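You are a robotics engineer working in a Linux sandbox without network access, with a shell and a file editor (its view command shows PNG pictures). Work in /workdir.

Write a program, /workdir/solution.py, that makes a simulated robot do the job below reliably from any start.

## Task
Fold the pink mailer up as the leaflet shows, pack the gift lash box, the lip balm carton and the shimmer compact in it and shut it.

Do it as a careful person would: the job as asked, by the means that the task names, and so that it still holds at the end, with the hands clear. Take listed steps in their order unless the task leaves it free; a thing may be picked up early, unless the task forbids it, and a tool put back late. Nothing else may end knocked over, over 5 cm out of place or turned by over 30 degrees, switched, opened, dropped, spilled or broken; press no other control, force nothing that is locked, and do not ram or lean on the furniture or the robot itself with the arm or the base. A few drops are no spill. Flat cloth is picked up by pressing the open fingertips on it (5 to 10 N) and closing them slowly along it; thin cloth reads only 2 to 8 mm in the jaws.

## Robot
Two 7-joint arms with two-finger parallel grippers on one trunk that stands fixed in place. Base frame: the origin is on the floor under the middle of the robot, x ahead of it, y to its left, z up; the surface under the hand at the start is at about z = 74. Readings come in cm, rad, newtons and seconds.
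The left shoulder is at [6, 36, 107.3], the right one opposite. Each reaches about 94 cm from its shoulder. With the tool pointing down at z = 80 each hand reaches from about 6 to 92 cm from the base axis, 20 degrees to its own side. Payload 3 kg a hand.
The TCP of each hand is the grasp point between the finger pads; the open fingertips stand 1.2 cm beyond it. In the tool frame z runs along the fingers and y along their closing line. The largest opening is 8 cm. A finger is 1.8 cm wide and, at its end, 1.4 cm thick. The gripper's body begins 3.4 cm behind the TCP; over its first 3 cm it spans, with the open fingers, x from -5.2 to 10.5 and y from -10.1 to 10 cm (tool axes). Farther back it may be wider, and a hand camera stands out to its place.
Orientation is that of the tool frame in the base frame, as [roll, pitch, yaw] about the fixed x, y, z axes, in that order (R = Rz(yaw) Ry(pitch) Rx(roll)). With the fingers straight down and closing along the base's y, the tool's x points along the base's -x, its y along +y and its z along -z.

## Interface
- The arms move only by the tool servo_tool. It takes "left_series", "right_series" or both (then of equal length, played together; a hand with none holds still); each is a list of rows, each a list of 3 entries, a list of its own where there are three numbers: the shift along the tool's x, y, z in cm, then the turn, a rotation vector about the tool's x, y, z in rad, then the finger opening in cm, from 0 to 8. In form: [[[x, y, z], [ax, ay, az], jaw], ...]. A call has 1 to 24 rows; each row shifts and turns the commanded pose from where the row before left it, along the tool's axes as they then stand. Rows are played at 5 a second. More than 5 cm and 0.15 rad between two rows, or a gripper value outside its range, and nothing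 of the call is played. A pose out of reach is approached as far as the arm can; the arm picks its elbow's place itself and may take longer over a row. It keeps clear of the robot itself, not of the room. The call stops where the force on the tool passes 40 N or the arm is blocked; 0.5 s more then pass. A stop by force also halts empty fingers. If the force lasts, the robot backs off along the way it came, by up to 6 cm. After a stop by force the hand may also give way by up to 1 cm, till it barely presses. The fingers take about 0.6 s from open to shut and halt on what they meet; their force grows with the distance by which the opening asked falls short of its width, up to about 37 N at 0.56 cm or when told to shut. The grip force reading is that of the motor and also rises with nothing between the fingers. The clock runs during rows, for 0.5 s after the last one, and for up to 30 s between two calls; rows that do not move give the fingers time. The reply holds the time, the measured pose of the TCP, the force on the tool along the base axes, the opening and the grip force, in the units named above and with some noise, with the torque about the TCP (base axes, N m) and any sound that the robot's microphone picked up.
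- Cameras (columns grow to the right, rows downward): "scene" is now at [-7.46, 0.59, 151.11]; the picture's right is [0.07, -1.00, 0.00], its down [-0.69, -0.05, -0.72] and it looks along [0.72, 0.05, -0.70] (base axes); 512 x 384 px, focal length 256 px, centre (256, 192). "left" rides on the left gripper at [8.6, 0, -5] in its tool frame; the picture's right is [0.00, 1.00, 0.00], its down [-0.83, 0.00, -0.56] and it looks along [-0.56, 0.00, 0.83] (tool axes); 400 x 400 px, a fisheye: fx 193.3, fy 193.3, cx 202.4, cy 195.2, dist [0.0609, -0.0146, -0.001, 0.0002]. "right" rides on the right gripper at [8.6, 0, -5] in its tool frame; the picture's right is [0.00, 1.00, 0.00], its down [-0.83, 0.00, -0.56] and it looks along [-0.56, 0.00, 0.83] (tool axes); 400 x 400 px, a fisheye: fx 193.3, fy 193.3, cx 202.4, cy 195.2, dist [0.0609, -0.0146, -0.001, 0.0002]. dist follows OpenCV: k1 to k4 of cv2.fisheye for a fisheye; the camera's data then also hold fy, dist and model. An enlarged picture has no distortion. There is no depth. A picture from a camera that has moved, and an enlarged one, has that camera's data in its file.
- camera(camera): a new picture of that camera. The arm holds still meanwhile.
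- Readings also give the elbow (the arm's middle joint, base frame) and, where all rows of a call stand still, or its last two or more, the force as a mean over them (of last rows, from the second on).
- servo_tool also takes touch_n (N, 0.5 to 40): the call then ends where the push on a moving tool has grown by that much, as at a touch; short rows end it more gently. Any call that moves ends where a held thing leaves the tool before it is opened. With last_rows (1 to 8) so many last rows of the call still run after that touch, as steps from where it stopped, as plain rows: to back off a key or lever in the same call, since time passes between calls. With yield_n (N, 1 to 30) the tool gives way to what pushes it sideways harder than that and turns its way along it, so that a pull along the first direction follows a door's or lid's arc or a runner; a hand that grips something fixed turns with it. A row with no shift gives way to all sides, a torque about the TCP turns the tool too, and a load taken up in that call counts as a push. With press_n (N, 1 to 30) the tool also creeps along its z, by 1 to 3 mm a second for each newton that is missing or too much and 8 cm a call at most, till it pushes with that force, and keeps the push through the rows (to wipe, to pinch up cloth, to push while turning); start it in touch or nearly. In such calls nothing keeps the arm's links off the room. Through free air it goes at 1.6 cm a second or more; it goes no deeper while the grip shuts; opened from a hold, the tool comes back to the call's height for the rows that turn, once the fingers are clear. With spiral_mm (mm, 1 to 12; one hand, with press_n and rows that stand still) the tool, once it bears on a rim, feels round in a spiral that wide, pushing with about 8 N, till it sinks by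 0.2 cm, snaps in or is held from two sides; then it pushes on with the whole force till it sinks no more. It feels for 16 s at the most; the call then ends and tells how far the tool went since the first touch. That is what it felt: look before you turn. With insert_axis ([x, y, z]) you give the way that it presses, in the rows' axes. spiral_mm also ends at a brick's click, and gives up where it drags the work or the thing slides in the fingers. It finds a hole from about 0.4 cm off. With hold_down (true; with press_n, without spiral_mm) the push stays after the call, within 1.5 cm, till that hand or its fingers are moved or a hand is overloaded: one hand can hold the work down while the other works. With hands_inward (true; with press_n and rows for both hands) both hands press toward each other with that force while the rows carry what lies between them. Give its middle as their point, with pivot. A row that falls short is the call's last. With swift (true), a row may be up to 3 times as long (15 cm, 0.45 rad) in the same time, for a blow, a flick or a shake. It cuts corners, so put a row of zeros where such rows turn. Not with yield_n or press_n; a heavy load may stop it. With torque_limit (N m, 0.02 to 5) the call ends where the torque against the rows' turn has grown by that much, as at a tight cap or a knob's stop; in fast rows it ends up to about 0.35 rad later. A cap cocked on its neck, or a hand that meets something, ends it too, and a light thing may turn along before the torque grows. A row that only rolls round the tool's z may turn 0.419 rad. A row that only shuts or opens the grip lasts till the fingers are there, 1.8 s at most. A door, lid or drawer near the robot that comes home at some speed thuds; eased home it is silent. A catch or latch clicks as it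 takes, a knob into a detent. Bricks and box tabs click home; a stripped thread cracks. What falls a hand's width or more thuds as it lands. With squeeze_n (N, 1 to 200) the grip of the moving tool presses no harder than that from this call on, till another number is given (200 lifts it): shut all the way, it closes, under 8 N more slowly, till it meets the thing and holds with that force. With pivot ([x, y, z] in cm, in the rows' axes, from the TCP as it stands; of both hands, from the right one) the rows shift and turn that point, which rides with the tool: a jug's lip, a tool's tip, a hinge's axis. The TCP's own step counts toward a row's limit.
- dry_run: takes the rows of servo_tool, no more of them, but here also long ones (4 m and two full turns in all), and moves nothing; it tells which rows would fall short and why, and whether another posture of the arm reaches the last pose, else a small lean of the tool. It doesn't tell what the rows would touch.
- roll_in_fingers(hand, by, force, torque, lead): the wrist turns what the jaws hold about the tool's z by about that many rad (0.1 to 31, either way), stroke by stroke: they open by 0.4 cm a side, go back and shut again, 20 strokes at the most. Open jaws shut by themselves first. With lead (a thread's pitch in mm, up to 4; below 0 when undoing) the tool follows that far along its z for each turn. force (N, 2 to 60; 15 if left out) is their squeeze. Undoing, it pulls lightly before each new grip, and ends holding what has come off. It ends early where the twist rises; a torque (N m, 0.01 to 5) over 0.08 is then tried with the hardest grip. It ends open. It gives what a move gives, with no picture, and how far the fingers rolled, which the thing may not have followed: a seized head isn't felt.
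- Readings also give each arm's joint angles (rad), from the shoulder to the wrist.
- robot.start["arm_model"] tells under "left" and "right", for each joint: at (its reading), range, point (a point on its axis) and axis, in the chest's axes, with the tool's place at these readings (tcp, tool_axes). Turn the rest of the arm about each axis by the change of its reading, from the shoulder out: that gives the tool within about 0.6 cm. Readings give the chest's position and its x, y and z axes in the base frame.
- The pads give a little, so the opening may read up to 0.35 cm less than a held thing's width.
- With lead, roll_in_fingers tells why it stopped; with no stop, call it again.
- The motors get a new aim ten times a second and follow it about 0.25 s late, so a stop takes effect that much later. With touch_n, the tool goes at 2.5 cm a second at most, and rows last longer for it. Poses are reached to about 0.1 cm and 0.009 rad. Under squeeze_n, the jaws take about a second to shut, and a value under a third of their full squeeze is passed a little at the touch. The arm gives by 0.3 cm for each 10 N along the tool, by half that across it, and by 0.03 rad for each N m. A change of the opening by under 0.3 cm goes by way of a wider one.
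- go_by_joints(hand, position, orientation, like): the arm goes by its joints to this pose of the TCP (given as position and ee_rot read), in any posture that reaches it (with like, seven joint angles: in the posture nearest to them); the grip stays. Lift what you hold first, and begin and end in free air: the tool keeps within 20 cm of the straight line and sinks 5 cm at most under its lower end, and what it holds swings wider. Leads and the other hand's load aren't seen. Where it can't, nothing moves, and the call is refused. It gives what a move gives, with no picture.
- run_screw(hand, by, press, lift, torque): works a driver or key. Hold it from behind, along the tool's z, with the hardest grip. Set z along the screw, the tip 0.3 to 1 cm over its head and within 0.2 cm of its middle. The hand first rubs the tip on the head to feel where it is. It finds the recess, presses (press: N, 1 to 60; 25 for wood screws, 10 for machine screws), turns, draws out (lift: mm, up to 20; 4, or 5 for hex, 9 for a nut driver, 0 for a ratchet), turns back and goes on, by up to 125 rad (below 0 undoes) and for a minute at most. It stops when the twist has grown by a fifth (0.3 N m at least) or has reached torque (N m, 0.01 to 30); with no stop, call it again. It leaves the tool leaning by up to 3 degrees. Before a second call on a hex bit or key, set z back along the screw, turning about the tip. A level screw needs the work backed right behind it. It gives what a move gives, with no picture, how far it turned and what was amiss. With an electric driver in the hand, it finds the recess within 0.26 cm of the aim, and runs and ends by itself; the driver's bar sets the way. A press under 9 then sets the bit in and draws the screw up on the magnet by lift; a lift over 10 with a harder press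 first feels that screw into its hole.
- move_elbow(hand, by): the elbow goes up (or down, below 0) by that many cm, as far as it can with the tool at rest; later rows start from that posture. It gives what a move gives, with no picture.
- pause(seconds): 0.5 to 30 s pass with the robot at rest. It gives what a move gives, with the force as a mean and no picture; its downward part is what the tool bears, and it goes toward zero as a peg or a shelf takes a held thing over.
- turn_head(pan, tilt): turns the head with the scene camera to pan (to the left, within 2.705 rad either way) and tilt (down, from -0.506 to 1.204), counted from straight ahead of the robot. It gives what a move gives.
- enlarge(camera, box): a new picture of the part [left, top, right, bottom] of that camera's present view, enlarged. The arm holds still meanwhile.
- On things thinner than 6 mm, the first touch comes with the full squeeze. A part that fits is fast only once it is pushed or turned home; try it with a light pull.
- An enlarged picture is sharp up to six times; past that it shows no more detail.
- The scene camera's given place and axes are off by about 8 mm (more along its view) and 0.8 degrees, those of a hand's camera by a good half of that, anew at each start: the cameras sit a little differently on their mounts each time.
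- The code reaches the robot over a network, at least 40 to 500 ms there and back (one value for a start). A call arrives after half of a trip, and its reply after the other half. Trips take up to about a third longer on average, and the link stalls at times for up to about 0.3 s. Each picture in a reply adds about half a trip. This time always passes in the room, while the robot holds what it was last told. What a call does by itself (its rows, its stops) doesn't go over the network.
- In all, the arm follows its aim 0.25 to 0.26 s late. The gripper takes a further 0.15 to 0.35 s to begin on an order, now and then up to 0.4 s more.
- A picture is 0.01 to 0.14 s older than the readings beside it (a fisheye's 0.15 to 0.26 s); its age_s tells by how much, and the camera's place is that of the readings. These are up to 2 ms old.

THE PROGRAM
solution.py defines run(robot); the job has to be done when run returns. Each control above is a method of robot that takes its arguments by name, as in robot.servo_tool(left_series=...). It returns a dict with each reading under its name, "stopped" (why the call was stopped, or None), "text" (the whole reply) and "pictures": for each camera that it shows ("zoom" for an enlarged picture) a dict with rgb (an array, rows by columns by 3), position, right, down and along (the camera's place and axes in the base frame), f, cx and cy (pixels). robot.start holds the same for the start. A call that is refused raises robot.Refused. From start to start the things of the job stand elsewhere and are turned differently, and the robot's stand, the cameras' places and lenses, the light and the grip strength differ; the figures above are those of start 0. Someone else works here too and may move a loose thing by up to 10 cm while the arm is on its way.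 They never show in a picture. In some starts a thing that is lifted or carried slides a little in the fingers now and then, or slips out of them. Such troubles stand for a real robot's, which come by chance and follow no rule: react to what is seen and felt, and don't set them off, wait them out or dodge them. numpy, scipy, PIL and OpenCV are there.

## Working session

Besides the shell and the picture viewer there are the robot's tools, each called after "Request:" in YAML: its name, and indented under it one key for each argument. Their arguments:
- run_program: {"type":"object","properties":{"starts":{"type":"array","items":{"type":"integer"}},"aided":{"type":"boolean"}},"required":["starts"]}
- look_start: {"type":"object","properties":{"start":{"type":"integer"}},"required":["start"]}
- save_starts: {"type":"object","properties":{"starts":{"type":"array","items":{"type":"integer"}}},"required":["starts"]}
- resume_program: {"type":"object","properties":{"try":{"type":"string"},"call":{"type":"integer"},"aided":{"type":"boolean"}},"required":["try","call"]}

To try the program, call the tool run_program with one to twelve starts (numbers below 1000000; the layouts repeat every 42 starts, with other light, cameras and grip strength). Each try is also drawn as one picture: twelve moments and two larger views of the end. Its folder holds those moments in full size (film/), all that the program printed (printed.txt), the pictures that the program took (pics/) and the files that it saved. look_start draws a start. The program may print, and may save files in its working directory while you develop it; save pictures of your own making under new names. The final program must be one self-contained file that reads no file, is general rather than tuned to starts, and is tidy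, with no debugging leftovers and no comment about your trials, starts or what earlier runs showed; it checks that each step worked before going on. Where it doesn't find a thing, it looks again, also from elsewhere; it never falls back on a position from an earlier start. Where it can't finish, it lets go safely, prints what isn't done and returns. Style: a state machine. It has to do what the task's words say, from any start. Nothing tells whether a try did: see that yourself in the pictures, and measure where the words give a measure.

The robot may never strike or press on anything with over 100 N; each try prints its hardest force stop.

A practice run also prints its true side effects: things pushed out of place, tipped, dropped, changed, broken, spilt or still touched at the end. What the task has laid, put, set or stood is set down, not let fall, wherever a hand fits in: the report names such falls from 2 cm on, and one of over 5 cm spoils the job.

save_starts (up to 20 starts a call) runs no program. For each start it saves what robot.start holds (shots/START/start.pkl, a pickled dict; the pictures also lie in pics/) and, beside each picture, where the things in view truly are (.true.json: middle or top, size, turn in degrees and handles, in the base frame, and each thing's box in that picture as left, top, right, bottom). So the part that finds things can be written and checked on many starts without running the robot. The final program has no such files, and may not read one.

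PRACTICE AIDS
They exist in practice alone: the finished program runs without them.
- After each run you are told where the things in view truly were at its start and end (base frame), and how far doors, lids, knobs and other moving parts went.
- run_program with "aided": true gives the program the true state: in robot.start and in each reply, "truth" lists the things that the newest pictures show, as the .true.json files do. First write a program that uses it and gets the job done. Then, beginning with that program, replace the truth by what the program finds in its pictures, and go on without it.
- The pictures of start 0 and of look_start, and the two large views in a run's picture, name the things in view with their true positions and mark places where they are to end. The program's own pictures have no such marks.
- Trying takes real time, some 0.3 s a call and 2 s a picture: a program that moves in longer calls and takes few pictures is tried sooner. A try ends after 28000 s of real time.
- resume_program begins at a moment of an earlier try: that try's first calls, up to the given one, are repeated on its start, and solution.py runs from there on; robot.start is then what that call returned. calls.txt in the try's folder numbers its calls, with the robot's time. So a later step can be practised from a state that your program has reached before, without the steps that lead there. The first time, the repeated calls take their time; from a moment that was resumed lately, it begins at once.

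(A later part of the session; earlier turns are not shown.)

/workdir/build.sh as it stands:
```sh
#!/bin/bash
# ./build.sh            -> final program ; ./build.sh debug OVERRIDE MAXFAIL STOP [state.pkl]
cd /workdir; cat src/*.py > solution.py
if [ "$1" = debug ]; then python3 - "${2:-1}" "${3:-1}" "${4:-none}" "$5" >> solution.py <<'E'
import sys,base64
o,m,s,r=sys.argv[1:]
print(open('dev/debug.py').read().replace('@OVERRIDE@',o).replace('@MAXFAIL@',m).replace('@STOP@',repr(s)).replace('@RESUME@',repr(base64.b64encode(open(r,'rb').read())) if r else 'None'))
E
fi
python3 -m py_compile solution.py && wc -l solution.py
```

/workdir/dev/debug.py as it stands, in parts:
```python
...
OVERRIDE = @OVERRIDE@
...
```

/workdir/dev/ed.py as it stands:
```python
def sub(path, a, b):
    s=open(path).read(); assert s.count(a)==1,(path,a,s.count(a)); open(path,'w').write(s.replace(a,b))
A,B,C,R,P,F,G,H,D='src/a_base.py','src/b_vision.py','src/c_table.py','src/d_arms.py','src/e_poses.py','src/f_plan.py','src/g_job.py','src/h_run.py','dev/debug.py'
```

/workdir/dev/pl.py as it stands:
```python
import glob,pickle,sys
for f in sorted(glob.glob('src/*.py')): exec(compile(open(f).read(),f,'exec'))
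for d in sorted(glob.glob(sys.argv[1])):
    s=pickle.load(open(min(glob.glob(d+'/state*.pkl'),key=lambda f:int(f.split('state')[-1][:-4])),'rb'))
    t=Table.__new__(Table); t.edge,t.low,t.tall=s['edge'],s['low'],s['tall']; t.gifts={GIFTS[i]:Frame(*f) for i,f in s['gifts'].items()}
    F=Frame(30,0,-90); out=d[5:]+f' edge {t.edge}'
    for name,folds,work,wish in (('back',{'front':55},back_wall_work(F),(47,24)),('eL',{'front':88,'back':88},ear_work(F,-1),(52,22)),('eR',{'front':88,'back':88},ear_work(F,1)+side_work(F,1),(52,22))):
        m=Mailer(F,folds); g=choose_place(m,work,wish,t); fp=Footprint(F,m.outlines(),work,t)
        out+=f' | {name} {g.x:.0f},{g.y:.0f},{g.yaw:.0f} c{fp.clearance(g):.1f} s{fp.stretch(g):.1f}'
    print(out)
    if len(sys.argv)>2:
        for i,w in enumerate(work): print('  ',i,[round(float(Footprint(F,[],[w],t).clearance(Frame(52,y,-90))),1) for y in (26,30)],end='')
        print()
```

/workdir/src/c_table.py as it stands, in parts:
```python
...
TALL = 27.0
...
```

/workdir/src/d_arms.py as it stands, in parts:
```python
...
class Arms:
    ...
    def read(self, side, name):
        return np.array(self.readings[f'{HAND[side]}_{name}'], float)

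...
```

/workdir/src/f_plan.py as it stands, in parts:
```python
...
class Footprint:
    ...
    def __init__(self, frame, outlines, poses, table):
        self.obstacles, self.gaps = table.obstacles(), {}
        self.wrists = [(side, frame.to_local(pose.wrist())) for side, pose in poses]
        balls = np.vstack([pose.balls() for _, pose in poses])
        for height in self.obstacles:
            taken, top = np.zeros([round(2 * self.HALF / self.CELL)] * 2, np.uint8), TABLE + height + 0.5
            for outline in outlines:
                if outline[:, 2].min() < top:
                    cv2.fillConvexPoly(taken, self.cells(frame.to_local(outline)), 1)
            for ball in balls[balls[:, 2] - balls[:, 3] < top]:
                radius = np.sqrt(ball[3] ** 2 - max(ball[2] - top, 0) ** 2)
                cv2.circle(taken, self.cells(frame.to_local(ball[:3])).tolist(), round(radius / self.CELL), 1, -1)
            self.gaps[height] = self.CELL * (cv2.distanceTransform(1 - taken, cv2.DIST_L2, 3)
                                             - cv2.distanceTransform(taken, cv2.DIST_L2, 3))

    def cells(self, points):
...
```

```bash
cd /workdir; python3 - <<'EOF'
exec(open('dev/ed.py').read())
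sub(F,"""            self.gaps[height] = self.CELL * (cv2.distanceTransform(1 - taken, cv2.DIST_L2, 3)
                                             - cv2.distanceTransform(taken, cv2.DIST_L2, 3))
""","""            outside, inside = (cv2.distanceTransform(area, cv2.DIST_L2, 3) for area in (1 - taken, taken))
            self.gaps[height] = self.CELL * (outside - inside) + (0.9 if height < TALL else 0)
""")
EOF
python3 dev/pl.py 'runs/056_start[01]*' | cut -c1-150; (N=3 python3 dev/mock.py 13 22 & N=3 python3 dev/mock.py 25 5 > /tmp/b.txt; wait; cat /tmp/b.txt) | cut -c1-150; ./build.sh debug 0 3
```

```text
056_start0 edge 42.5 | back 52,24,-90 c6.2 s75.2 | eL 52,22,-90 c4.2 s67.1 | eR 52,26,-90 c2.7 s70.7
056_start10 edge 37.5 | back 47,24,-90 c11.5 s72.3 | eL 52,22,-90 c18.1 s67.1 | eR 52,22,-90 c7.1 s69.1
056_start11 edge 42.5 | back 52,24,-90 c14.3 s75.2 | eL 52,22,-90 c17.5 s67.1 | eR 52,22,-90 c12.1 s69.1
056_start13 edge 27.5 | back 47,24,-90 c3.0 s72.3 | eL 52,25,-90 c2.5 s68.3 | eR 52,34,-90 c2.5 s75.6
056_start17 edge 27.5 | back 47,24,-90 c4.7 s72.3 | eL 52,22,-90 c4.2 s67.1 | eR 51,25,-90 c3.0 s69.4
13 (53,20,20) (46,24,-90) (52,25,-90) (51,34,-90) (52,15,-90) t967 n311 gj20
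      roll_in:414 gap 5.1 gap -1.1 [2 3] L[ 0.3  0.4 -0.   2.5  0.3  0.3  0. ] R[ 0.7  0.6  0.1  2.  -0.2  0.5 -0.6]
      latch:421 gap 5.1 gap -1.1 [2 3] L[ 0.4  0.4 -0.1  2.5  0.2  0.3  0.1] R[ 0.7  0.6  0.1  2.  -0.2  0.5 -0.6]
      latch:440 gap 4.4 gap -0.4 [2 3] L[ 0.4  0.4 -0.1  2.5  0.2  0.3  0.1] R[ 0.7  0.6  0.1  2.  -0.2  0.5 -0.6]
22 (59,16,-46) (47,24,-90) (52,22,-90) t928 n303 gj17
      latch:421 gap 7.4 gap -3.4 [2 3] L[ 0.3  0.4 -0.2  2.5  0.3  0.3 -0.1] R[ 0.8  0.7  0.1  1.8 -0.2  0.6 -0.5]
      roll_in:414 gap 7.1 gap -3.1 [2 3] L[ 0.2  0.4 -0.1  2.5  0.4  0.3 -0.2] R[ 0.8  0.7  0.1  1.8 -0.2  0.6 -0.5]
      latch:449 gap 6.7 gap -2.7 [2 3] L[ 0.3  0.4 -0.2  2.5  0.3  0.2 -0.1] R[ 0.8  0.7  0.1  1.8 -0.2  0.6 -0.5]
25 (62,16,17) (47,24,-90) (52,22,-90) (52,25,-90) (52,15,-90) t962 n311 gj21
      roll_in:414 gap 5.6 gap -1.6 [2 3] L[ 0.4  0.4 -0.1  2.5  0.4  0.3 -0. ] R[ 0.7  0.6  0.1  2.  -0.2  0.5 -0.6]
      latch:421 gap 5.6 gap -1.6 [2 3] L[ 0.5  0.4 -0.2  2.5  0.3  0.3  0.1] R[ 0.7  0.6  0.1  2.  -0.2  0.5 -0.6]
      latch:440 gap 4.9 gap -0.9 [2 3] L[ 0.5  0.4 -0.2  2.5  0.3  0.3  0.1] R[ 0.7  0.6  0.1  2.  -0.2  0.5 -0.6]
5 (44,10,-59) (46,24,-90) (52,22,-90) t932 n303 gj18
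      latch:421 gap 7.4 gap -3.4 [2 3] L[ 0.3  0.4 -0.2  2.5  0.3  0.3 -0.1] R[ 0.8  0.7  0.1  1.8 -0.2  0.6 -0.5]
      roll_in:414 gap 7.1 gap -3.1 [2 3] L[ 0.2  0.4 -0.1  2.5  0.4  0.3 -0.2] R[ 0.8  0.7  0.1  1.8 -0.2  0.6 -0.5]
      latch:449 gap 6.7 gap -2.7 [2 3] L[ 0.3  0.4 -0.2  2.5  0.3  0.2 -0.1] R[ 0.8  0.7  0.1  1.8 -0.2  0.6 -0.5]
1854 solution.py
```

Request:
run_program:
  starts: [0,13,22,25,26,5,23,29]
  aided: true

```text
start 0: the program ran to its end; ended at 796 s after 355 calls; force stops 0; side effects: pr box on the floor; picture: runs/057_start0/film.png
truly, at the start (base frame, cm): pink mailer middle [69.0, 25.3, 74.1], turned -5.0 degrees; gift lash box middle [62.0, -10.9, 75.4], turned -152.0 degrees; pink mailer inside top [69.1, 25.7, 74.3], turned -5.0 degrees; lip balm carton middle [69.8, -6.7, 75.4], turned -152.0 degrees; shimmer compact middle [77.5, -2.5, 75.4], turned 118.0 degrees; gift board middle [69.8, -6.7, 74.3], turned 118.0 degrees; pink mailer left inner wall middle [48.7, 27.2, 74.1], turned to 0.0 degrees (shut 90.0, open 0.0); pink mailer left wall top middle [52.1, 26.9, 74.1], turned to 0.0 degrees (shut 90.0, open 0.0); pink mailer left outer wall middle [55.6, 26.5, 74.1], turned to 0.0 degrees (shut 90.0, open 0.0); pink mailer left front ear middle [55.4, 17.1, 74.1], turned to -0.0 degrees (shut 90.0, open 0.0); pink mailer left back ear middle [57.1, 35.9, 74.1], turned to 0.0 degrees (shut 90.0, open 0.0); pink mailer left lid wing middle [59.3, 45.3, 74.1], turned to 0.0 degrees (shut 90.0, open 0.0); pink mailer front wall middle [68.2, 15.8, 74.1], turned to 0.0 degrees (shut 90.0, open 0.0); pink mailer back wall middle [69.9, 34.8, 74.1], turned to -0.0 degrees (shut 90.0, open 0.0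); pink mailer right front ear middle [81.0, 14.7, 74.1], turned to -0.0 degrees (shut 90.0, open 0.0); pink mailer lid middle [70.8, 44.1, 74.1], turned to 0.0 degrees (shut 90.0, open 0.0)
truly, at the end (base frame, cm): pink mailer middle [19.6, 34.6, 0.1], turned -47.0 degrees; gift lash box middle [19.1, 36.7, 1.1], turned -57.0 degrees; pink mailer inside top [19.9, 34.9, 0.3], turned -47.0 degrees; lip balm carton middle [45.9, 10.8, 74.8], turned -109.0 degrees; shimmer compact middle [77.5, -2.5, 75.4], turned 118.0 degrees; gift board middle [69.8, -6.7, 74.3], turned 118.0 degrees
truly, parts that move: pink mailer left inner wall turns from 90 (shut) to 0 (open) degrees: 0 at the start, 0 to 110 on the way, 90 at the end; pink mailer left wall top turns from 90 (shut) to 0 (open) degrees: 0 at the start, 0 to 97.8 on the way, 89.4 at the end; pink mailer left outer wall turns from 90 (shut) to 0 (open) degrees: 0 at the start, -0.1 to 90.4 on the way, 89.5 at the end; pink mailer left front ear turns from 90 (shut) to 0 (open) degrees: -0 at the start, -0 to 155.5 on the way, 89.5 at the end; pink mailer left back ear turns from 90 (shut) to 0 (open) degrees: 0 at the start, -33.5 to 147 on the way, 89.5 at the end; pink mailer left lid wing turns from 90 (shut) to 0 (open) degrees: 0 at the start, 0 to 13.2 on the way, 1 at the end; pink mailer front wall turns from 90 (shut) to 0 (open) degrees: 0 at the start, 0 to 96.9 on the way, 86.1 at the end; pink mailer back wall turns from 90 (shut) to 0 (open) degrees: -0 at the start, -0.2 to 149.3 on the way, 86 at the end

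start 13: the program ran to its end; ended at 738 s after 395 calls; force stops 2, the hardest at 48 N; side effects: none; picture: runs/057_start13/film.png
truly, at the start (base frame, cm): pink mailer middle [53.1, 19.5, 74.1], turned 20.0 degrees; gift lash box middle [46.9, -10.9, 75.4], turned -165.0 degrees; pink mailer inside top [53.0, 19.9, 74.3], turned 20.0 degrees; lip balm carton middle [55.4, -8.6, 75.4], turned -165.0 degrees; shimmer compact middle [63.9, -6.2, 75.4], turned 105.0 degrees; gift board middle [55.4, -8.6, 74.3], turned 105.0 degrees; pink mailer right back ear middle [62.0, 32.8, 74.1], turned to 0.0 degrees (shut 90.0, open 0.0); pink mailer back wall middle [49.8, 28.5, 74.1], turned to -0.0 degrees (shut 90.0, open 0.0); pink mailer right outer wall middle [65.8, 24.2, 74.1], turned to 0.0 degrees (shut 90.0, open 0.0); pink mailer right lid wing middle [57.5, 41.4, 74.1], turned to 0.0 degrees (shut 90.0, open 0.0); pink mailer right wall top middle [69.1, 25.3, 74.1], turned to 0.0 degrees (shut 90.0, open 0.0); pink mailer lid middle [46.6, 37.4, 74.1], turned to 0.0 degrees (shut 90.0, open 0.0); pink mailer right inner wall middle [72.3, 26.5, 74.1], turned to 0.0 degrees (shut 90.0, open 0.0); pink mailer left front ear middle [44.2, 6.3, 74.1], turned to -0.0 degrees (shut 90.0, open 0.0); pink mailer right front ear middle [68.4, 15.1, 74.1], turned to -0.0 degrees (shut 90.0, open 0.0); pink mailer front wall middle [56.4, 10.6, 74.1], turned to 0.0 degrees (shut 90.0, open 0.0)
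truly, at the end (base frame, cm): pink mailer middle [44.2, 37.0, 74.1], turned -149.0 degrees; gift lash box middle [49.4, 37.9, 75.1], turned 28.0 degrees; pink mailer inside top [44.4, 36.7, 74.3], turned -149.0 degrees; lip balm carton middle [40.4, 33.0, 75.1], turned 31.0 degrees; shimmer compact middle [47.7, 14.5, 74.8], turned 58.0 degrees; gift board middle [55.4, -8.6, 74.3], turned 105.0 degrees
truly, parts that move: pink mailer right back ear turns from 90 (shut) to 0 (open) degrees: 0 at the start, -36.8 to 148.3 on the way, 89.5 at the end; pink mailer back wall turns from 90 (shut) to 0 (open) degrees: -0 at the start, -0 to 150.3 on the way, 86.3 at the end; pink mailer right outer wall turns from 90 (shut) to 0 (open) degrees: 0 at the start, -0.7 to 90.4 on the way, 89.6 at the end; pink mailer right lid wing turns from 90 (shut) to 0 (open) degrees: 0 at the start, -1 to 1.6 on the way, -1 at the end; pink mailer right wall top turns from 90 (shut) to 0 (open) degrees: 0 at the start, -0.1 to 88.5 on the way, 86.3 at the end; pink mailer lid turns from 90 (shut) to 0 (open) degrees: 0 at the start, -0.3 to 33.3 on the way, 33.3 at the end; pink mailer right inner wall turns from 90 (shut) to 0 (open) degrees: 0 at the start, 0 to 121.5 on the way, 93 at the end; pink mailer left front ear turns from 90 (shut) to 0 (open) degrees: -0 at the start, -0 to 157.1 on the way, 89.5 at the end

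start 22: the program ran to its end; ended at 1055 s after 434 calls; force stops 0; side effects: none; picture: runs/057_start22/film.png
truly, at the start (base frame, cm): pink mailer middle [58.7, 15.7, 74.1], turned -46.0 degrees; gift lash box middle [83.8, -19.0, 75.4], turned 31.0 degrees; pink mailer inside top [59.0, 16.0, 74.3], turned -46.0 degrees; lip balm carton middle [76.2, -23.5, 75.4], turned 31.0 degrees; shimmer compact middle [68.6, -28.0, 75.4], turned -59.0 degrees; gift board middle [76.2, -23.5, 74.3], turned -59.0 degrees; pink mailer left outer wall middle [49.4, 25.5, 74.1], turned to 0.0 degrees (shut 90.0, open 0.0); pink mailer left wall top middle [47.0, 28.0, 74.1], turned to 0.0 degrees (shut 90.0, open 0.0); pink mailer left front ear middle [43.0, 18.6, 74.1], turned to -0.0 degrees (shut 90.0, open 0.0); pink mailer left inner wall middle [44.7, 30.5, 74.1], turned to 0.0 degrees (shut 90.0, open 0.0); pink mailer left back ear middle [56.7, 31.5, 74.1], turned to 0.0 degrees (shut 90.0, open 0.0); pink mailer front wall middle [51.8, 9.2, 74.1], turned to 0.0 degrees (shut 90.0, open 0.0); pink mailer back wall middle [65.7, 22.3, 74.1], turned to -0.0 degrees (shut 90.0, open 0.0); pink mailer right front ear middle [60.8, -0.1, 74.1], turned to -0.0 degrees (shut 90.0, open 0.0); pink mailer left lid wing middle [64.6, 37.2, 74.1], turned to 0.0 degrees (shut 90.0, open 0.0); pink mailer lid middle [72.5, 28.8, 74.1], turned to 0.0 degrees (shut 90.0, open 0.0)
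truly, at the end (base frame, cm): pink mailer middle [52.5, 22.0, 74.1], turned -90.0 degrees; pink mailer left wall top middle [52.4, 32.0, 80.5], turned to 87.6 degrees (shut 90.0, open 0.0); pink mailer left outer wall middle [52.4, 32.4, 77.3], turned to 89.6 degrees (shut 90.0, open 0.0); pink mailer left inner wall middle [52.4, 31.7, 77.4], turned to 91.8 degrees (shut 90.0, open 0.0); pink mailer front wall middle [46.0, 22.0, 77.3], turned to 88.7 degrees (shut 90.0, open 0.0); pink mailer lid middle [52.9, 22.0, 80.2], turned to 94.4 degrees (shut 90.0, open 0.0); pink mailer tuck flap middle [46.5, 22.0, 77.2], turned to 84.9 degrees (shut 90.0, open 0.0); pink mailer back wall middle [59.0, 22.1, 77.3], turned to 87.7 degrees (shut 90.0, open 0.0)
truly, parts that move: pink mailer left outer wall turns from 90 (shut) to 0 (open) degrees: 0 at the start, 0 to 90.4 on the way, 89.6 at the end; pink mailer left wall top turns from 90 (shut) to 0 (open) degrees: 0 at the start, 0 to 98.2 on the way, 87.6 at the end; pink mailer left front ear turns from 90 (shut) to 0 (open) degrees: -0 at the start, -0 to 155.1 on the way, 89.6 at the end; pink mailer left inner wall turns from 90 (shut) to 0 (open) degrees: 0 at the start, 0 to 109.9 on the way, 91.8 at the end; pink mailer left back ear turns from 90 (shut) to 0 (open) degrees: 0 at the start, -40.1 to 146.4 on the way, 89.5 at the end; pink mailer front wall turns from 90 (shut) to 0 (open) degrees: 0 at the start, 0 to 98.9 on the way, 88.7 at the end; pink mailer back wall turns from 90 (shut) to 0 (open) degrees: -0 at the start, -0 to 151.1 on the way, 87.7 at the end; pink mailer right front ear turns from 90 (shut) to 0 (open) degrees: -0 at the start, -0 to 156.7 on the way, 89.6 at the end

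start 25: the program ran to its end; ended at 1045 s after 528 calls; force stops 0; side effects: none; picture: runs/057_start25/film.png
truly, at the start (base frame, cm): pink mailer middle [62.5, 16.3, 74.1], turned 17.0 degrees; gift lash box middle [65.0, -9.6, 75.4], turned 43.0 degrees; pink mailer inside top [62.4, 16.7, 74.3], turned 17.0 degrees; lip balm carton middle [58.6, -15.7, 75.4], turned 43.0 degrees; shimmer compact middle [52.2, -21.7, 75.4], turned -47.0 degrees; pink mailer back wall middle [59.7, 25.5, 74.1], turned to -0.0 degrees (shut 90.0, open 0.0); pink mailer right back ear middle [72.1, 29.1, 74.1], turned to 0.0 degrees (shut 90.0, open 0.0); pink mailer left back ear middle [47.5, 21.6, 74.1], turned to 0.0 degrees (shut 90.0, open 0.0); pink mailer right outer wall middle [75.4, 20.3, 74.1], turned to 0.0 degrees (shut 90.0, open 0.0); pink mailer lid middle [57.0, 34.4, 74.1], turned to 0.0 degrees (shut 90.0, open 0.0); pink mailer front wall middle [65.3, 7.2, 74.1], turned to 0.0 degrees (shut 90.0, open 0.0); pink mailer left outer wall middle [49.6, 12.4, 74.1], turned to 0.0 degrees (shut 90.0, open 0.0); gift board middle [58.6, -15.7, 74.3], turned -47.0 degrees; pink mailer right wall top middle [78.8, 21.3, 74.1], turned to 0.0 degrees (shut 90.0, open 0.0); pink mailer right lid wing middle [68.0, 38.0, 74.1], turned to 0.0 degrees (shut 90.0, open 0.0); pink mailer left wall top middle [46.3, 11.3, 74.1], turned to 0.0 degrees (shut 90.0, open 0.0)
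truly, at the end (base frame, cm): pink mailer middle [51.2, 14.7, 74.1], turned -91.0 degrees; pink mailer right wall top middle [51.0, 4.7, 80.5], turned to 83.0 degrees (shut 90.0, open 0.0); pink mailer left wall top middle [51.4, 24.7, 80.5], turned to 87.7 degrees (shut 90.0, open 0.0); pink mailer right front ear middle [47.3, 4.7, 77.3], turned to 89.5 degrees (shut 90.0, open 0.0); pink mailer right outer wall middle [51.0, 4.3, 77.3], turned to 89.6 degrees (shut 90.0, open 0.0); pink mailer left outer wall middle [51.4, 25.0, 77.3], turned to 89.5 degrees (shut 90.0, open 0.0); pink mailer right inner wall middle [51.0, 5.0, 77.4], turned to 96.3 degrees (shut 90.0, open 0.0); pink mailer right lid wing middle [51.4, 5.6, 77.9], turned to 93.5 degrees (shut 90.0, open 0.0); pink mailer left inner wall middle [51.4, 24.3, 77.4], turned to 91.7 degrees (shut 90.0, open 0.0); pink mailer left lid wing middle [51.7, 23.7, 77.9], turned to 95.2 degrees (shut 90.0, open 0.0); gift board middle [58.6, -15.7, 74.3], turned -47.0 degrees; pink mailer lid middle [51.6, 14.7, 80.2], turned to 94.0 degrees (shut 90.0, open 0.0); pink mailer front wall middle [44.6, 14.8, 77.3], turned to 86.5 degrees (shut 90.0, open 0.0); pink mailer tuck flap middle [45.3, 14.8, 77.2], turned to 85.1 degrees (shut 90.0, open 0.0); pink mailer back wall middle [57.7, 14.5, 77.3], turned to 88.0 degrees (shut 90.0, open 0.0)
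truly, parts that move: pink mailer back wall turns from 90 (shut) to 0 (open) degrees: -0 at the start, -0 to 151.8 on the way, 88 at the end; pink mailer right back ear turns from 90 (shut) to 0 (open) degrees: 0 at the start, -42.7 to 149.5 on the way, 89.5 at the end; pink mailer left back ear turns from 90 (shut) to 0 (open) degrees: 0 at the start, -42.7 to 146.7 on the way, 89.5 at the end; pink mailer right outer wall turns from 90 (shut) to 0 (open) degrees: 0 at the start, -0.7 to 90.4 on the way, 89.6 at the end; pink mailer lid turns from 90 (shut) to 0 (open) degrees: 0 at the start, -3.3 to 94.1 on the way, 94 at the end; pink mailer front wall turns from 90 (shut) to 0 (open) degrees: 0 at the start, 0 to 98.3 on the way, 86.5 at the end; pink mailer left outer wall turns from 90 (shut) to 0 (open) degrees: 0 at the start, -0.1 to 90.4 on the way, 89.5 at the end; pink mailer right wall top turns from 90 (shut) to 0 (open) degrees: 0 at the start, 0 to 88.6 on the way, 83 at the end

start 26: the program ran to its end; ended at 942 s after 440 calls; force stops 0; side effects: none; picture: runs/057_start26/film.png
truly, at the start (base frame, cm): pink mailer middle [55.2, 11.2, 74.1], turned 28.0 degrees; gift lash box middle [46.1, -14.5, 75.4], turned 111.0 degrees; pink mailer inside top [55.1, 11.5, 74.3], turned 28.0 degrees; lip balm carton middle [49.3, -22.7, 75.4], turned 111.0 degrees; shimmer compact middle [52.5, -30.9, 75.4], turned 21.0 degrees; pink mailer right outer wall middle [67.2, 17.5, 74.1], turned to 0.0 degrees (shut 90.0, open 0.0); pink mailer right wall top middle [70.3, 19.1, 74.1], turned to 0.0 degrees (shut 90.0, open 0.0); pink mailer right back ear middle [62.2, 25.5, 74.1], turned to 0.0 degrees (shut 90.0, open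 0.0); pink mailer right inner wall middle [73.3, 20.7, 74.1], turned to 0.0 degrees (shut 90.0, open 0.0); pink mailer right front ear middle [71.0, 8.9, 74.1], turned to -0.0 degrees (shut 90.0, open 0.0); gift board middle [49.3, -22.7, 74.3], turned 21.0 degrees; pink mailer back wall middle [50.8, 19.6, 74.1], turned to -0.0 degrees (shut 90.0, open 0.0); mailer leaflet middle [91.2, 12.1, 87.3], turned -98.0 degrees; pink mailer right lid wing middle [56.6, 33.4, 74.1], turned to 0.0 degrees (shut 90.0, open 0.0); pink mailer front wall middle [59.7, 2.8, 74.1], turned to 0.0 degrees (shut 90.0, open 0.0); pink mailer lid middle [46.4, 27.9, 74.1], turned to 0.0 degrees (shut 90.0, open 0.0)
truly, at the end (base frame, cm): pink mailer middle [52.7, 14.6, 74.1], turned -90.0 degrees; pink mailer left wall top middle [52.8, 24.6, 80.5], turned to 88.8 degrees (shut 90.0, open 0.0); pink mailer left outer wall middle [52.8, 24.9, 77.3], turned to 89.6 degrees (shut 90.0, open 0.0); pink mailer left inner wall middle [52.8, 24.2, 77.4], turned to 90.6 degrees (shut 90.0, open 0.0); gift board middle [49.3, -22.7, 74.3], turned 21.0 degrees
truly, parts that move: pink mailer right outer wall turns from 90 (shut) to 0 (open) degrees: 0 at the start, -0.5 to 90.4 on the way, 89.6 at the end; pink mailer right wall top turns from 90 (shut) to 0 (open) degrees: 0 at the start, 0 to 91.6 on the way, 90.4 at the end; pink mailer right back ear turns from 90 (shut) to 0 (open) degrees: 0 at the start, -45.8 to 148.3 on the way, 89.6 at the end; pink mailer right inner wall turns from 90 (shut) to 0 (open) degrees: 0 at the start, 0 to 119.6 on the way, 88.9 at the end; pink mailer right front ear turns from 90 (shut) to 0 (open) degrees: -0 at the start, -0 to 156.9 on the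 way, 89.6 at the end; pink mailer back wall turns from 90 (shut) to 0 (open) degrees: -0 at the start, -0 to 152.6 on the way, 91.2 at the end; pink mailer right lid wing turns from 90 (shut) to 0 (open) degrees: 0 at the start, 0 to 172 on the way, 94.6 at the end; pink mailer front wall turns from 90 (shut) to 0 (open) degrees: 0 at the start, 0 to 97.3 on the way, 88.4 at the end

start 5: the program ran to its end; ended at 182 s after 96 calls; force stops 3, the hardest at 40 N; side effects: pr box is still touched; picture: runs/057_start5/film.png
truly, at the start (base frame, cm): pink mailer middle [44.5, 10.3, 74.1], turned -59.0 degrees; gift lash box middle [41.0, -32.3, 75.4], turned 173.0 degrees; pink mailer inside top [44.8, 10.5, 74.3], turned -59.0 degrees; lip balm carton middle [49.7, -33.3, 75.4], turned 173.0 degrees; shimmer compact middle [58.5, -34.4, 75.4], turned 83.0 degrees; gift board middle [49.7, -33.3, 74.3], turned 83.0 degrees; pink mailer front wall middle [36.3, 5.4, 74.1], turned to 0.0 degrees (shut 90.0, open 0.0); pink mailer right front ear middle [43.0, -5.6, 74.1], turned to -0.0 degrees (shut 90.0, open 0.0); pink mailer right outer wall middle [51.4, -1.3, 74.1], turned to 0.0 degrees (shut 90.0, open 0.0); pink mailer right wall top middle [53.2, -4.3, 74.1], turned to 0.0 degrees (shut 90.0, open 0.0); pink mailer back wall middle [52.7, 15.2, 74.1], turned to -0.0 degrees (shut 90.0, open 0.0); pink mailer left front ear middle [29.8, 16.5, 74.1], turned to -0.0 degrees (shut 90.0, open 0.0); pink mailer right inner wall middle [55.0, -7.2, 74.1], turned to 0.0 degrees (shut 90.0, open 0.0); pink mailer right back ear middle [59.2, 4.1, 74.1], turned to 0.0 degrees (shut 90.0, open 0.0); pink mailer left outer wall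 middle [37.5, 21.9, 74.1], turned to 0.0 degrees (shut 90.0, open 0.0); pink mailer left wall top middle [35.7, 24.9, 74.1], turned to 0.0 degrees (shut 90.0, open 0.0)
truly, at the end (base frame, cm): pink mailer middle [44.9, 10.6, 74.1], turned -57.0 degrees; gift lash box middle [41.0, -32.3, 75.4], turned 173.0 degrees; pink mailer inside top [45.3, 10.8, 74.3], turned -57.0 degrees; lip balm carton middle [49.7, -33.3, 75.4], turned 173.0 degrees; shimmer compact middle [58.5, -34.4, 75.4], turned 83.0 degrees; pink mailer front wall middle [36.9, 5.5, 74.2], turned to 0.0 degrees (shut 90.0, open 0.0); pink mailer back wall middle [53.0, 15.7, 74.1], turned to -0.0 degrees (shut 90.0, open 0.0); pink mailer right front ear middle [43.9, -5.3, 74.2], turned to 0.0 degrees (shut 90.0, open 0.0); pink mailer left outer wall middle [37.7, 22.0, 74.2], turned to 0.0 degrees (shut 90.0, open 0.0); pink mailer left back ear middle [46.0, 26.5, 74.2], turned to 0.0 degrees (shut 90.0, open 0.0); pink mailer left wall top middle [35.8, 24.9, 74.2], turned to -0.0 degrees (shut 90.0, open 0.0); pink mailer right outer wall middle [52.2, -0.8, 74.2], turned to 0.0 degrees (shut 90.0, open 0.0); pink mailer lid middle [60.9, 20.8, 74.1], turned to 0.0 degrees (shut 90.0, open 0.0); pink mailer right back ear middle [59.8, 4.8, 74.2], turned to 0.0 degrees (shut 90.0, open 0.0); pink mailer left front ear middle [30.1, 16.3, 74.2], turned to 0.0 degrees (shut 90.0, open 0.0); pink mailer right wall top middle [54.1, -3.7, 74.2], turned to -0.0 degrees (shut 90.0, open 0.0)
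truly, parts that move: pink mailer front wall turns from 90 (shut) to 0 (open) degrees: 0 at the start, 0 to 0 on the way, 0 at the end; pink mailer right front ear turns from 90 (shut) to 0 (open) degrees: -0 at the start, -0 to -0 on the way, 0 at the end; pink mailer right outer wall turns from 90 (shut) to 0 (open) degrees: 0 at the start, 0 to 0 on the way, 0 at the end; pink mailer right wall top turns from 90 (shut) to 0 (open) degrees: 0 at the start, 0 to 0 on the way, -0 at the end; pink mailer back wall turns from 90 (shut) to 0 (open) degrees: -0 at the start, -0 to -0 on the way, -0 at the end; pink mailer left front ear turns from 90 (shut) to 0 (open) degrees: -0 at the start, -0 to -0 on the way, 0 at the end; pink mailer right inner wall turns from 90 (shut) to 0 (open) degrees: 0 at the start, 0 to 0 on the way, -0 at the end; pink mailer right back ear turns from 90 (shut) to 0 (open) degrees: 0 at the start, 0 to 0 on the way, 0 at the end

start 23: the program ran to its end; ended at 1005 s after 420 calls; force stops 0; side effects: none; picture: runs/057_start23/film.png
truly, at the start (base frame, cm): pink mailer middle [63.9, 0.9, 74.1], turned -25.0 degrees; gift lash box middle [52.4, -38.2, 75.4], turned -109.0 degrees; pink mailer inside top [64.1, 1.3, 74.3], turned -25.0 degrees; lip balm carton middle [55.2, -29.9, 75.4], turned -109.0 degrees; shimmer compact middle [58.0, -21.5, 75.4], turned 161.0 degrees; pink mailer left wall top middle [48.5, 8.1, 74.1], turned to 0.0 degrees (shut 90.0, open 0.0); pink mailer left outer wall middle [51.7, 6.6, 74.1], turned to 0.0 degrees (shut 90.0, open 0.0); pink mailer left inner wall middle [45.4, 9.5, 74.1], turned to 0.0 degrees (shut 90.0, open 0.0); pink mailer left front ear middle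 [48.2, -2.2, 74.1], turned to -0.0 degrees (shut 90.0, open 0.0); pink mailer left back ear middle [56.2, 14.9, 74.1], turned to 0.0 degrees (shut 90.0, open 0.0); pink mailer front wall middle [59.9, -7.7, 74.1], turned to 0.0 degrees (shut 90.0, open 0.0); gift board middle [55.2, -29.9, 74.3], turned 161.0 degrees; pink mailer back wall middle [67.9, 9.6, 74.1], turned to -0.0 degrees (shut 90.0, open 0.0); pink mailer left lid wing middle [61.5, 23.1, 74.1], turned to 0.0 degrees (shut 90.0, open 0.0); pink mailer lid middle [71.9, 18.1, 74.1], turned to 0.0 degrees (shut 90.0, open 0.0); pink mailer right outer wall middle [76.1, -4.8, 74.1], turned to 0.0 degrees (shut 90.0, open 0.0)
truly, at the end (base frame, cm): pink mailer middle [52.1, 22.5, 74.1], turned -91.0 degrees; pink mailer left wall top middle [52.2, 32.5, 80.5], turned to 89.1 degrees (shut 90.0, open 0.0); pink mailer left outer wall middle [52.2, 32.8, 77.3], turned to 89.6 degrees (shut 90.0, open 0.0); pink mailer left inner wall middle [52.2, 32.1, 77.4], turned to 90.3 degrees (shut 90.0, open 0.0); pink mailer front wall middle [45.5, 22.6, 77.3], turned to 86.4 degrees (shut 90.0, open 0.0); pink mailer lid middle [52.1, 22.5, 80.2], turned to 90.9 degrees (shut 90.0, open 0.0); pink mailer tuck flap middle [45.9, 22.6, 77.2], turned to 88.6 degrees (shut 90.0, open 0.0); gift board middle [55.2, -29.9, 74.3], turned 161.0 degrees; pink mailer back wall middle [58.4, 22.4, 77.3], turned to 91.2 degrees (shut 90.0, open 0.0)
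truly, parts that move: pink mailer left wall top turns from 90 (shut) to 0 (open) degrees: 0 at the start, 0 to 97.8 on the way, 89.1 at the end; pink mailer left outer wall turns from 90 (shut) to 0 (open) degrees: 0 at the start, -0.1 to 90.4 on the way, 89.6 at the end; pink mailer left inner wall turns from 90 (shut) to 0 (open) degrees: 0 at the start, 0 to 109.7 on the way, 90.3 at the end; pink mailer left front ear turns from 90 (shut) to 0 (open) degrees: -0 at the start, -0 to 157.6 on the way, 89.5 at the end; pink mailer left back ear turns from 90 (shut) to 0 (open) degrees: 0 at the start, -43.6 to 145.9 on the way, 89.6 at the end; pink mailer front wall turns from 90 (shut) to 0 (open) degrees: 0 at the start, 0 to 96.1 on the way, 86.4 at the end; pink mailer back wall turns from 90 (shut) to 0 (open) degrees: -0 at the start, -0 to 152 on the way, 91.2 at the end; pink mailer left lid wing turns from 90 (shut) to 0 (open) degrees: 0 at the start, 0 to 172 on the way, 95.4 at the end

start 29: the program ran to its end; ended at 1031 s after 512 calls; force stops 2, the hardest at 40 N; side effects: none; picture: runs/057_start29/film.png
truly, at the start (base frame, cm): pink mailer middle [43.3, 26.2, 74.1], turned -84.0 degrees; gift lash box middle [36.5, -24.2, 75.4], turned 165.0 degrees; pink mailer inside top [43.7, 26.3, 74.3], turned -84.0 degrees; lip balm carton middle [45.0, -26.4, 75.4], turned 165.0 degrees; shimmer compact middle [53.5, -28.7, 75.4], turned 75.0 degrees; pink mailer right back ear middle [54.1, 14.5, 74.1], turned to 0.0 degrees (shut 90.0, open 0.0); pink mailer right outer wall middle [44.8, 12.8, 74.1], turned to 0.0 degrees (shut 90.0, open 0.0); pink mailer right wall top middle [45.2, 9.3, 74.1], turned to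 0.0 degrees (shut 90.0, open 0.0); pink mailer back wall middle [52.9, 27.3, 74.1], turned to -0.0 degrees (shut 90.0, open 0.0); pink mailer right inner wall middle [45.6, 5.9, 74.1], turned to 0.0 degrees (shut 90.0, open 0.0); pink mailer right lid wing middle [63.6, 16.9, 74.1], turned to 0.0 degrees (shut 90.0, open 0.0); pink mailer right front ear middle [35.4, 12.4, 74.1], turned to -0.0 degrees (shut 90.0, open 0.0); pink mailer lid middle [62.2, 28.3, 74.1], turned to 0.0 degrees (shut 90.0, open 0.0); pink mailer front wall middle [33.9, 25.2, 74.1], turned to 0.0 degrees (shut 90.0, open 0.0); pink mailer left back ear middle [51.3, 40.0, 74.1], turned to 0.0 degrees (shut 90.0, open 0.0); gift board middle [45.0, -26.4, 74.3], turned 75.0 degrees
truly, at the end (base frame, cm): pink mailer middle [52.3, 22.1, 74.1], turned -91.0 degrees; pink mailer left wall top middle [52.5, 32.1, 80.5], turned to 87.9 degrees (shut 90.0, open 0.0); pink mailer left outer wall middle [52.5, 32.5, 77.3], turned to 89.6 degrees (shut 90.0, open 0.0); pink mailer left inner wall middle [52.5, 31.8, 77.4], turned to 91.4 degrees (shut 90.0, open 0.0); gift board middle [45.0, -26.4, 74.3], turned 75.0 degrees; pink mailer front wall middle [45.7, 22.3, 77.3], turned to 86.3 degrees (shut 90.0, open 0.0); pink mailer tuck flap middle [46.1, 22.3, 77.2], turned to 88.4 degrees (shut 90.0, open 0.0); pink mailer lid middle [52.3, 22.1, 80.2], turned to 91.1 degrees (shut 90.0, open 0.0); pink mailer back wall middle [58.6, 22.0, 77.3], turned to 91.0 degrees (shut 90.0, open 0.0)
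truly, parts that move: pink mailer right back ear turns from 90 (shut) to 0 (open) degrees: 0 at the start, -48 to 148.8 on the way, 89.6 at the end; pink mailer right outer wall turns from 90 (shut) to 0 (open) degrees: 0 at the start, -0.6 to 90.4 on the way, 89.6 at the end; pink mailer right wall top turns from 90 (shut) to 0 (open) degrees: 0 at the start, -0.1 to 88.4 on the way, 87.9 at the end; pink mailer back wall turns from 90 (shut) to 0 (open) degrees: -0 at the start, -0 to 153.2 on the way, 91 at the end; pink mailer right inner wall turns from 90 (shut) to 0 (open) degrees: 0 at the start, 0 to 113.7 on the way, 91.4 at the end; pink mailer right lid wing turns from 90 (shut) to 0 (open) degrees: 0 at the start, 0 to 172 on the way, 89.2 at the end; pink mailer right front ear turns from 90 (shut) to 0 (open) degrees: -0 at the start, -0 to 158 on the way, 89.5 at the end; pink mailer lid turns from 90 (shut) to 0 (open) degrees: 0 at the start, -2.8 to 91.1 on the way, 91.1 at the end
```

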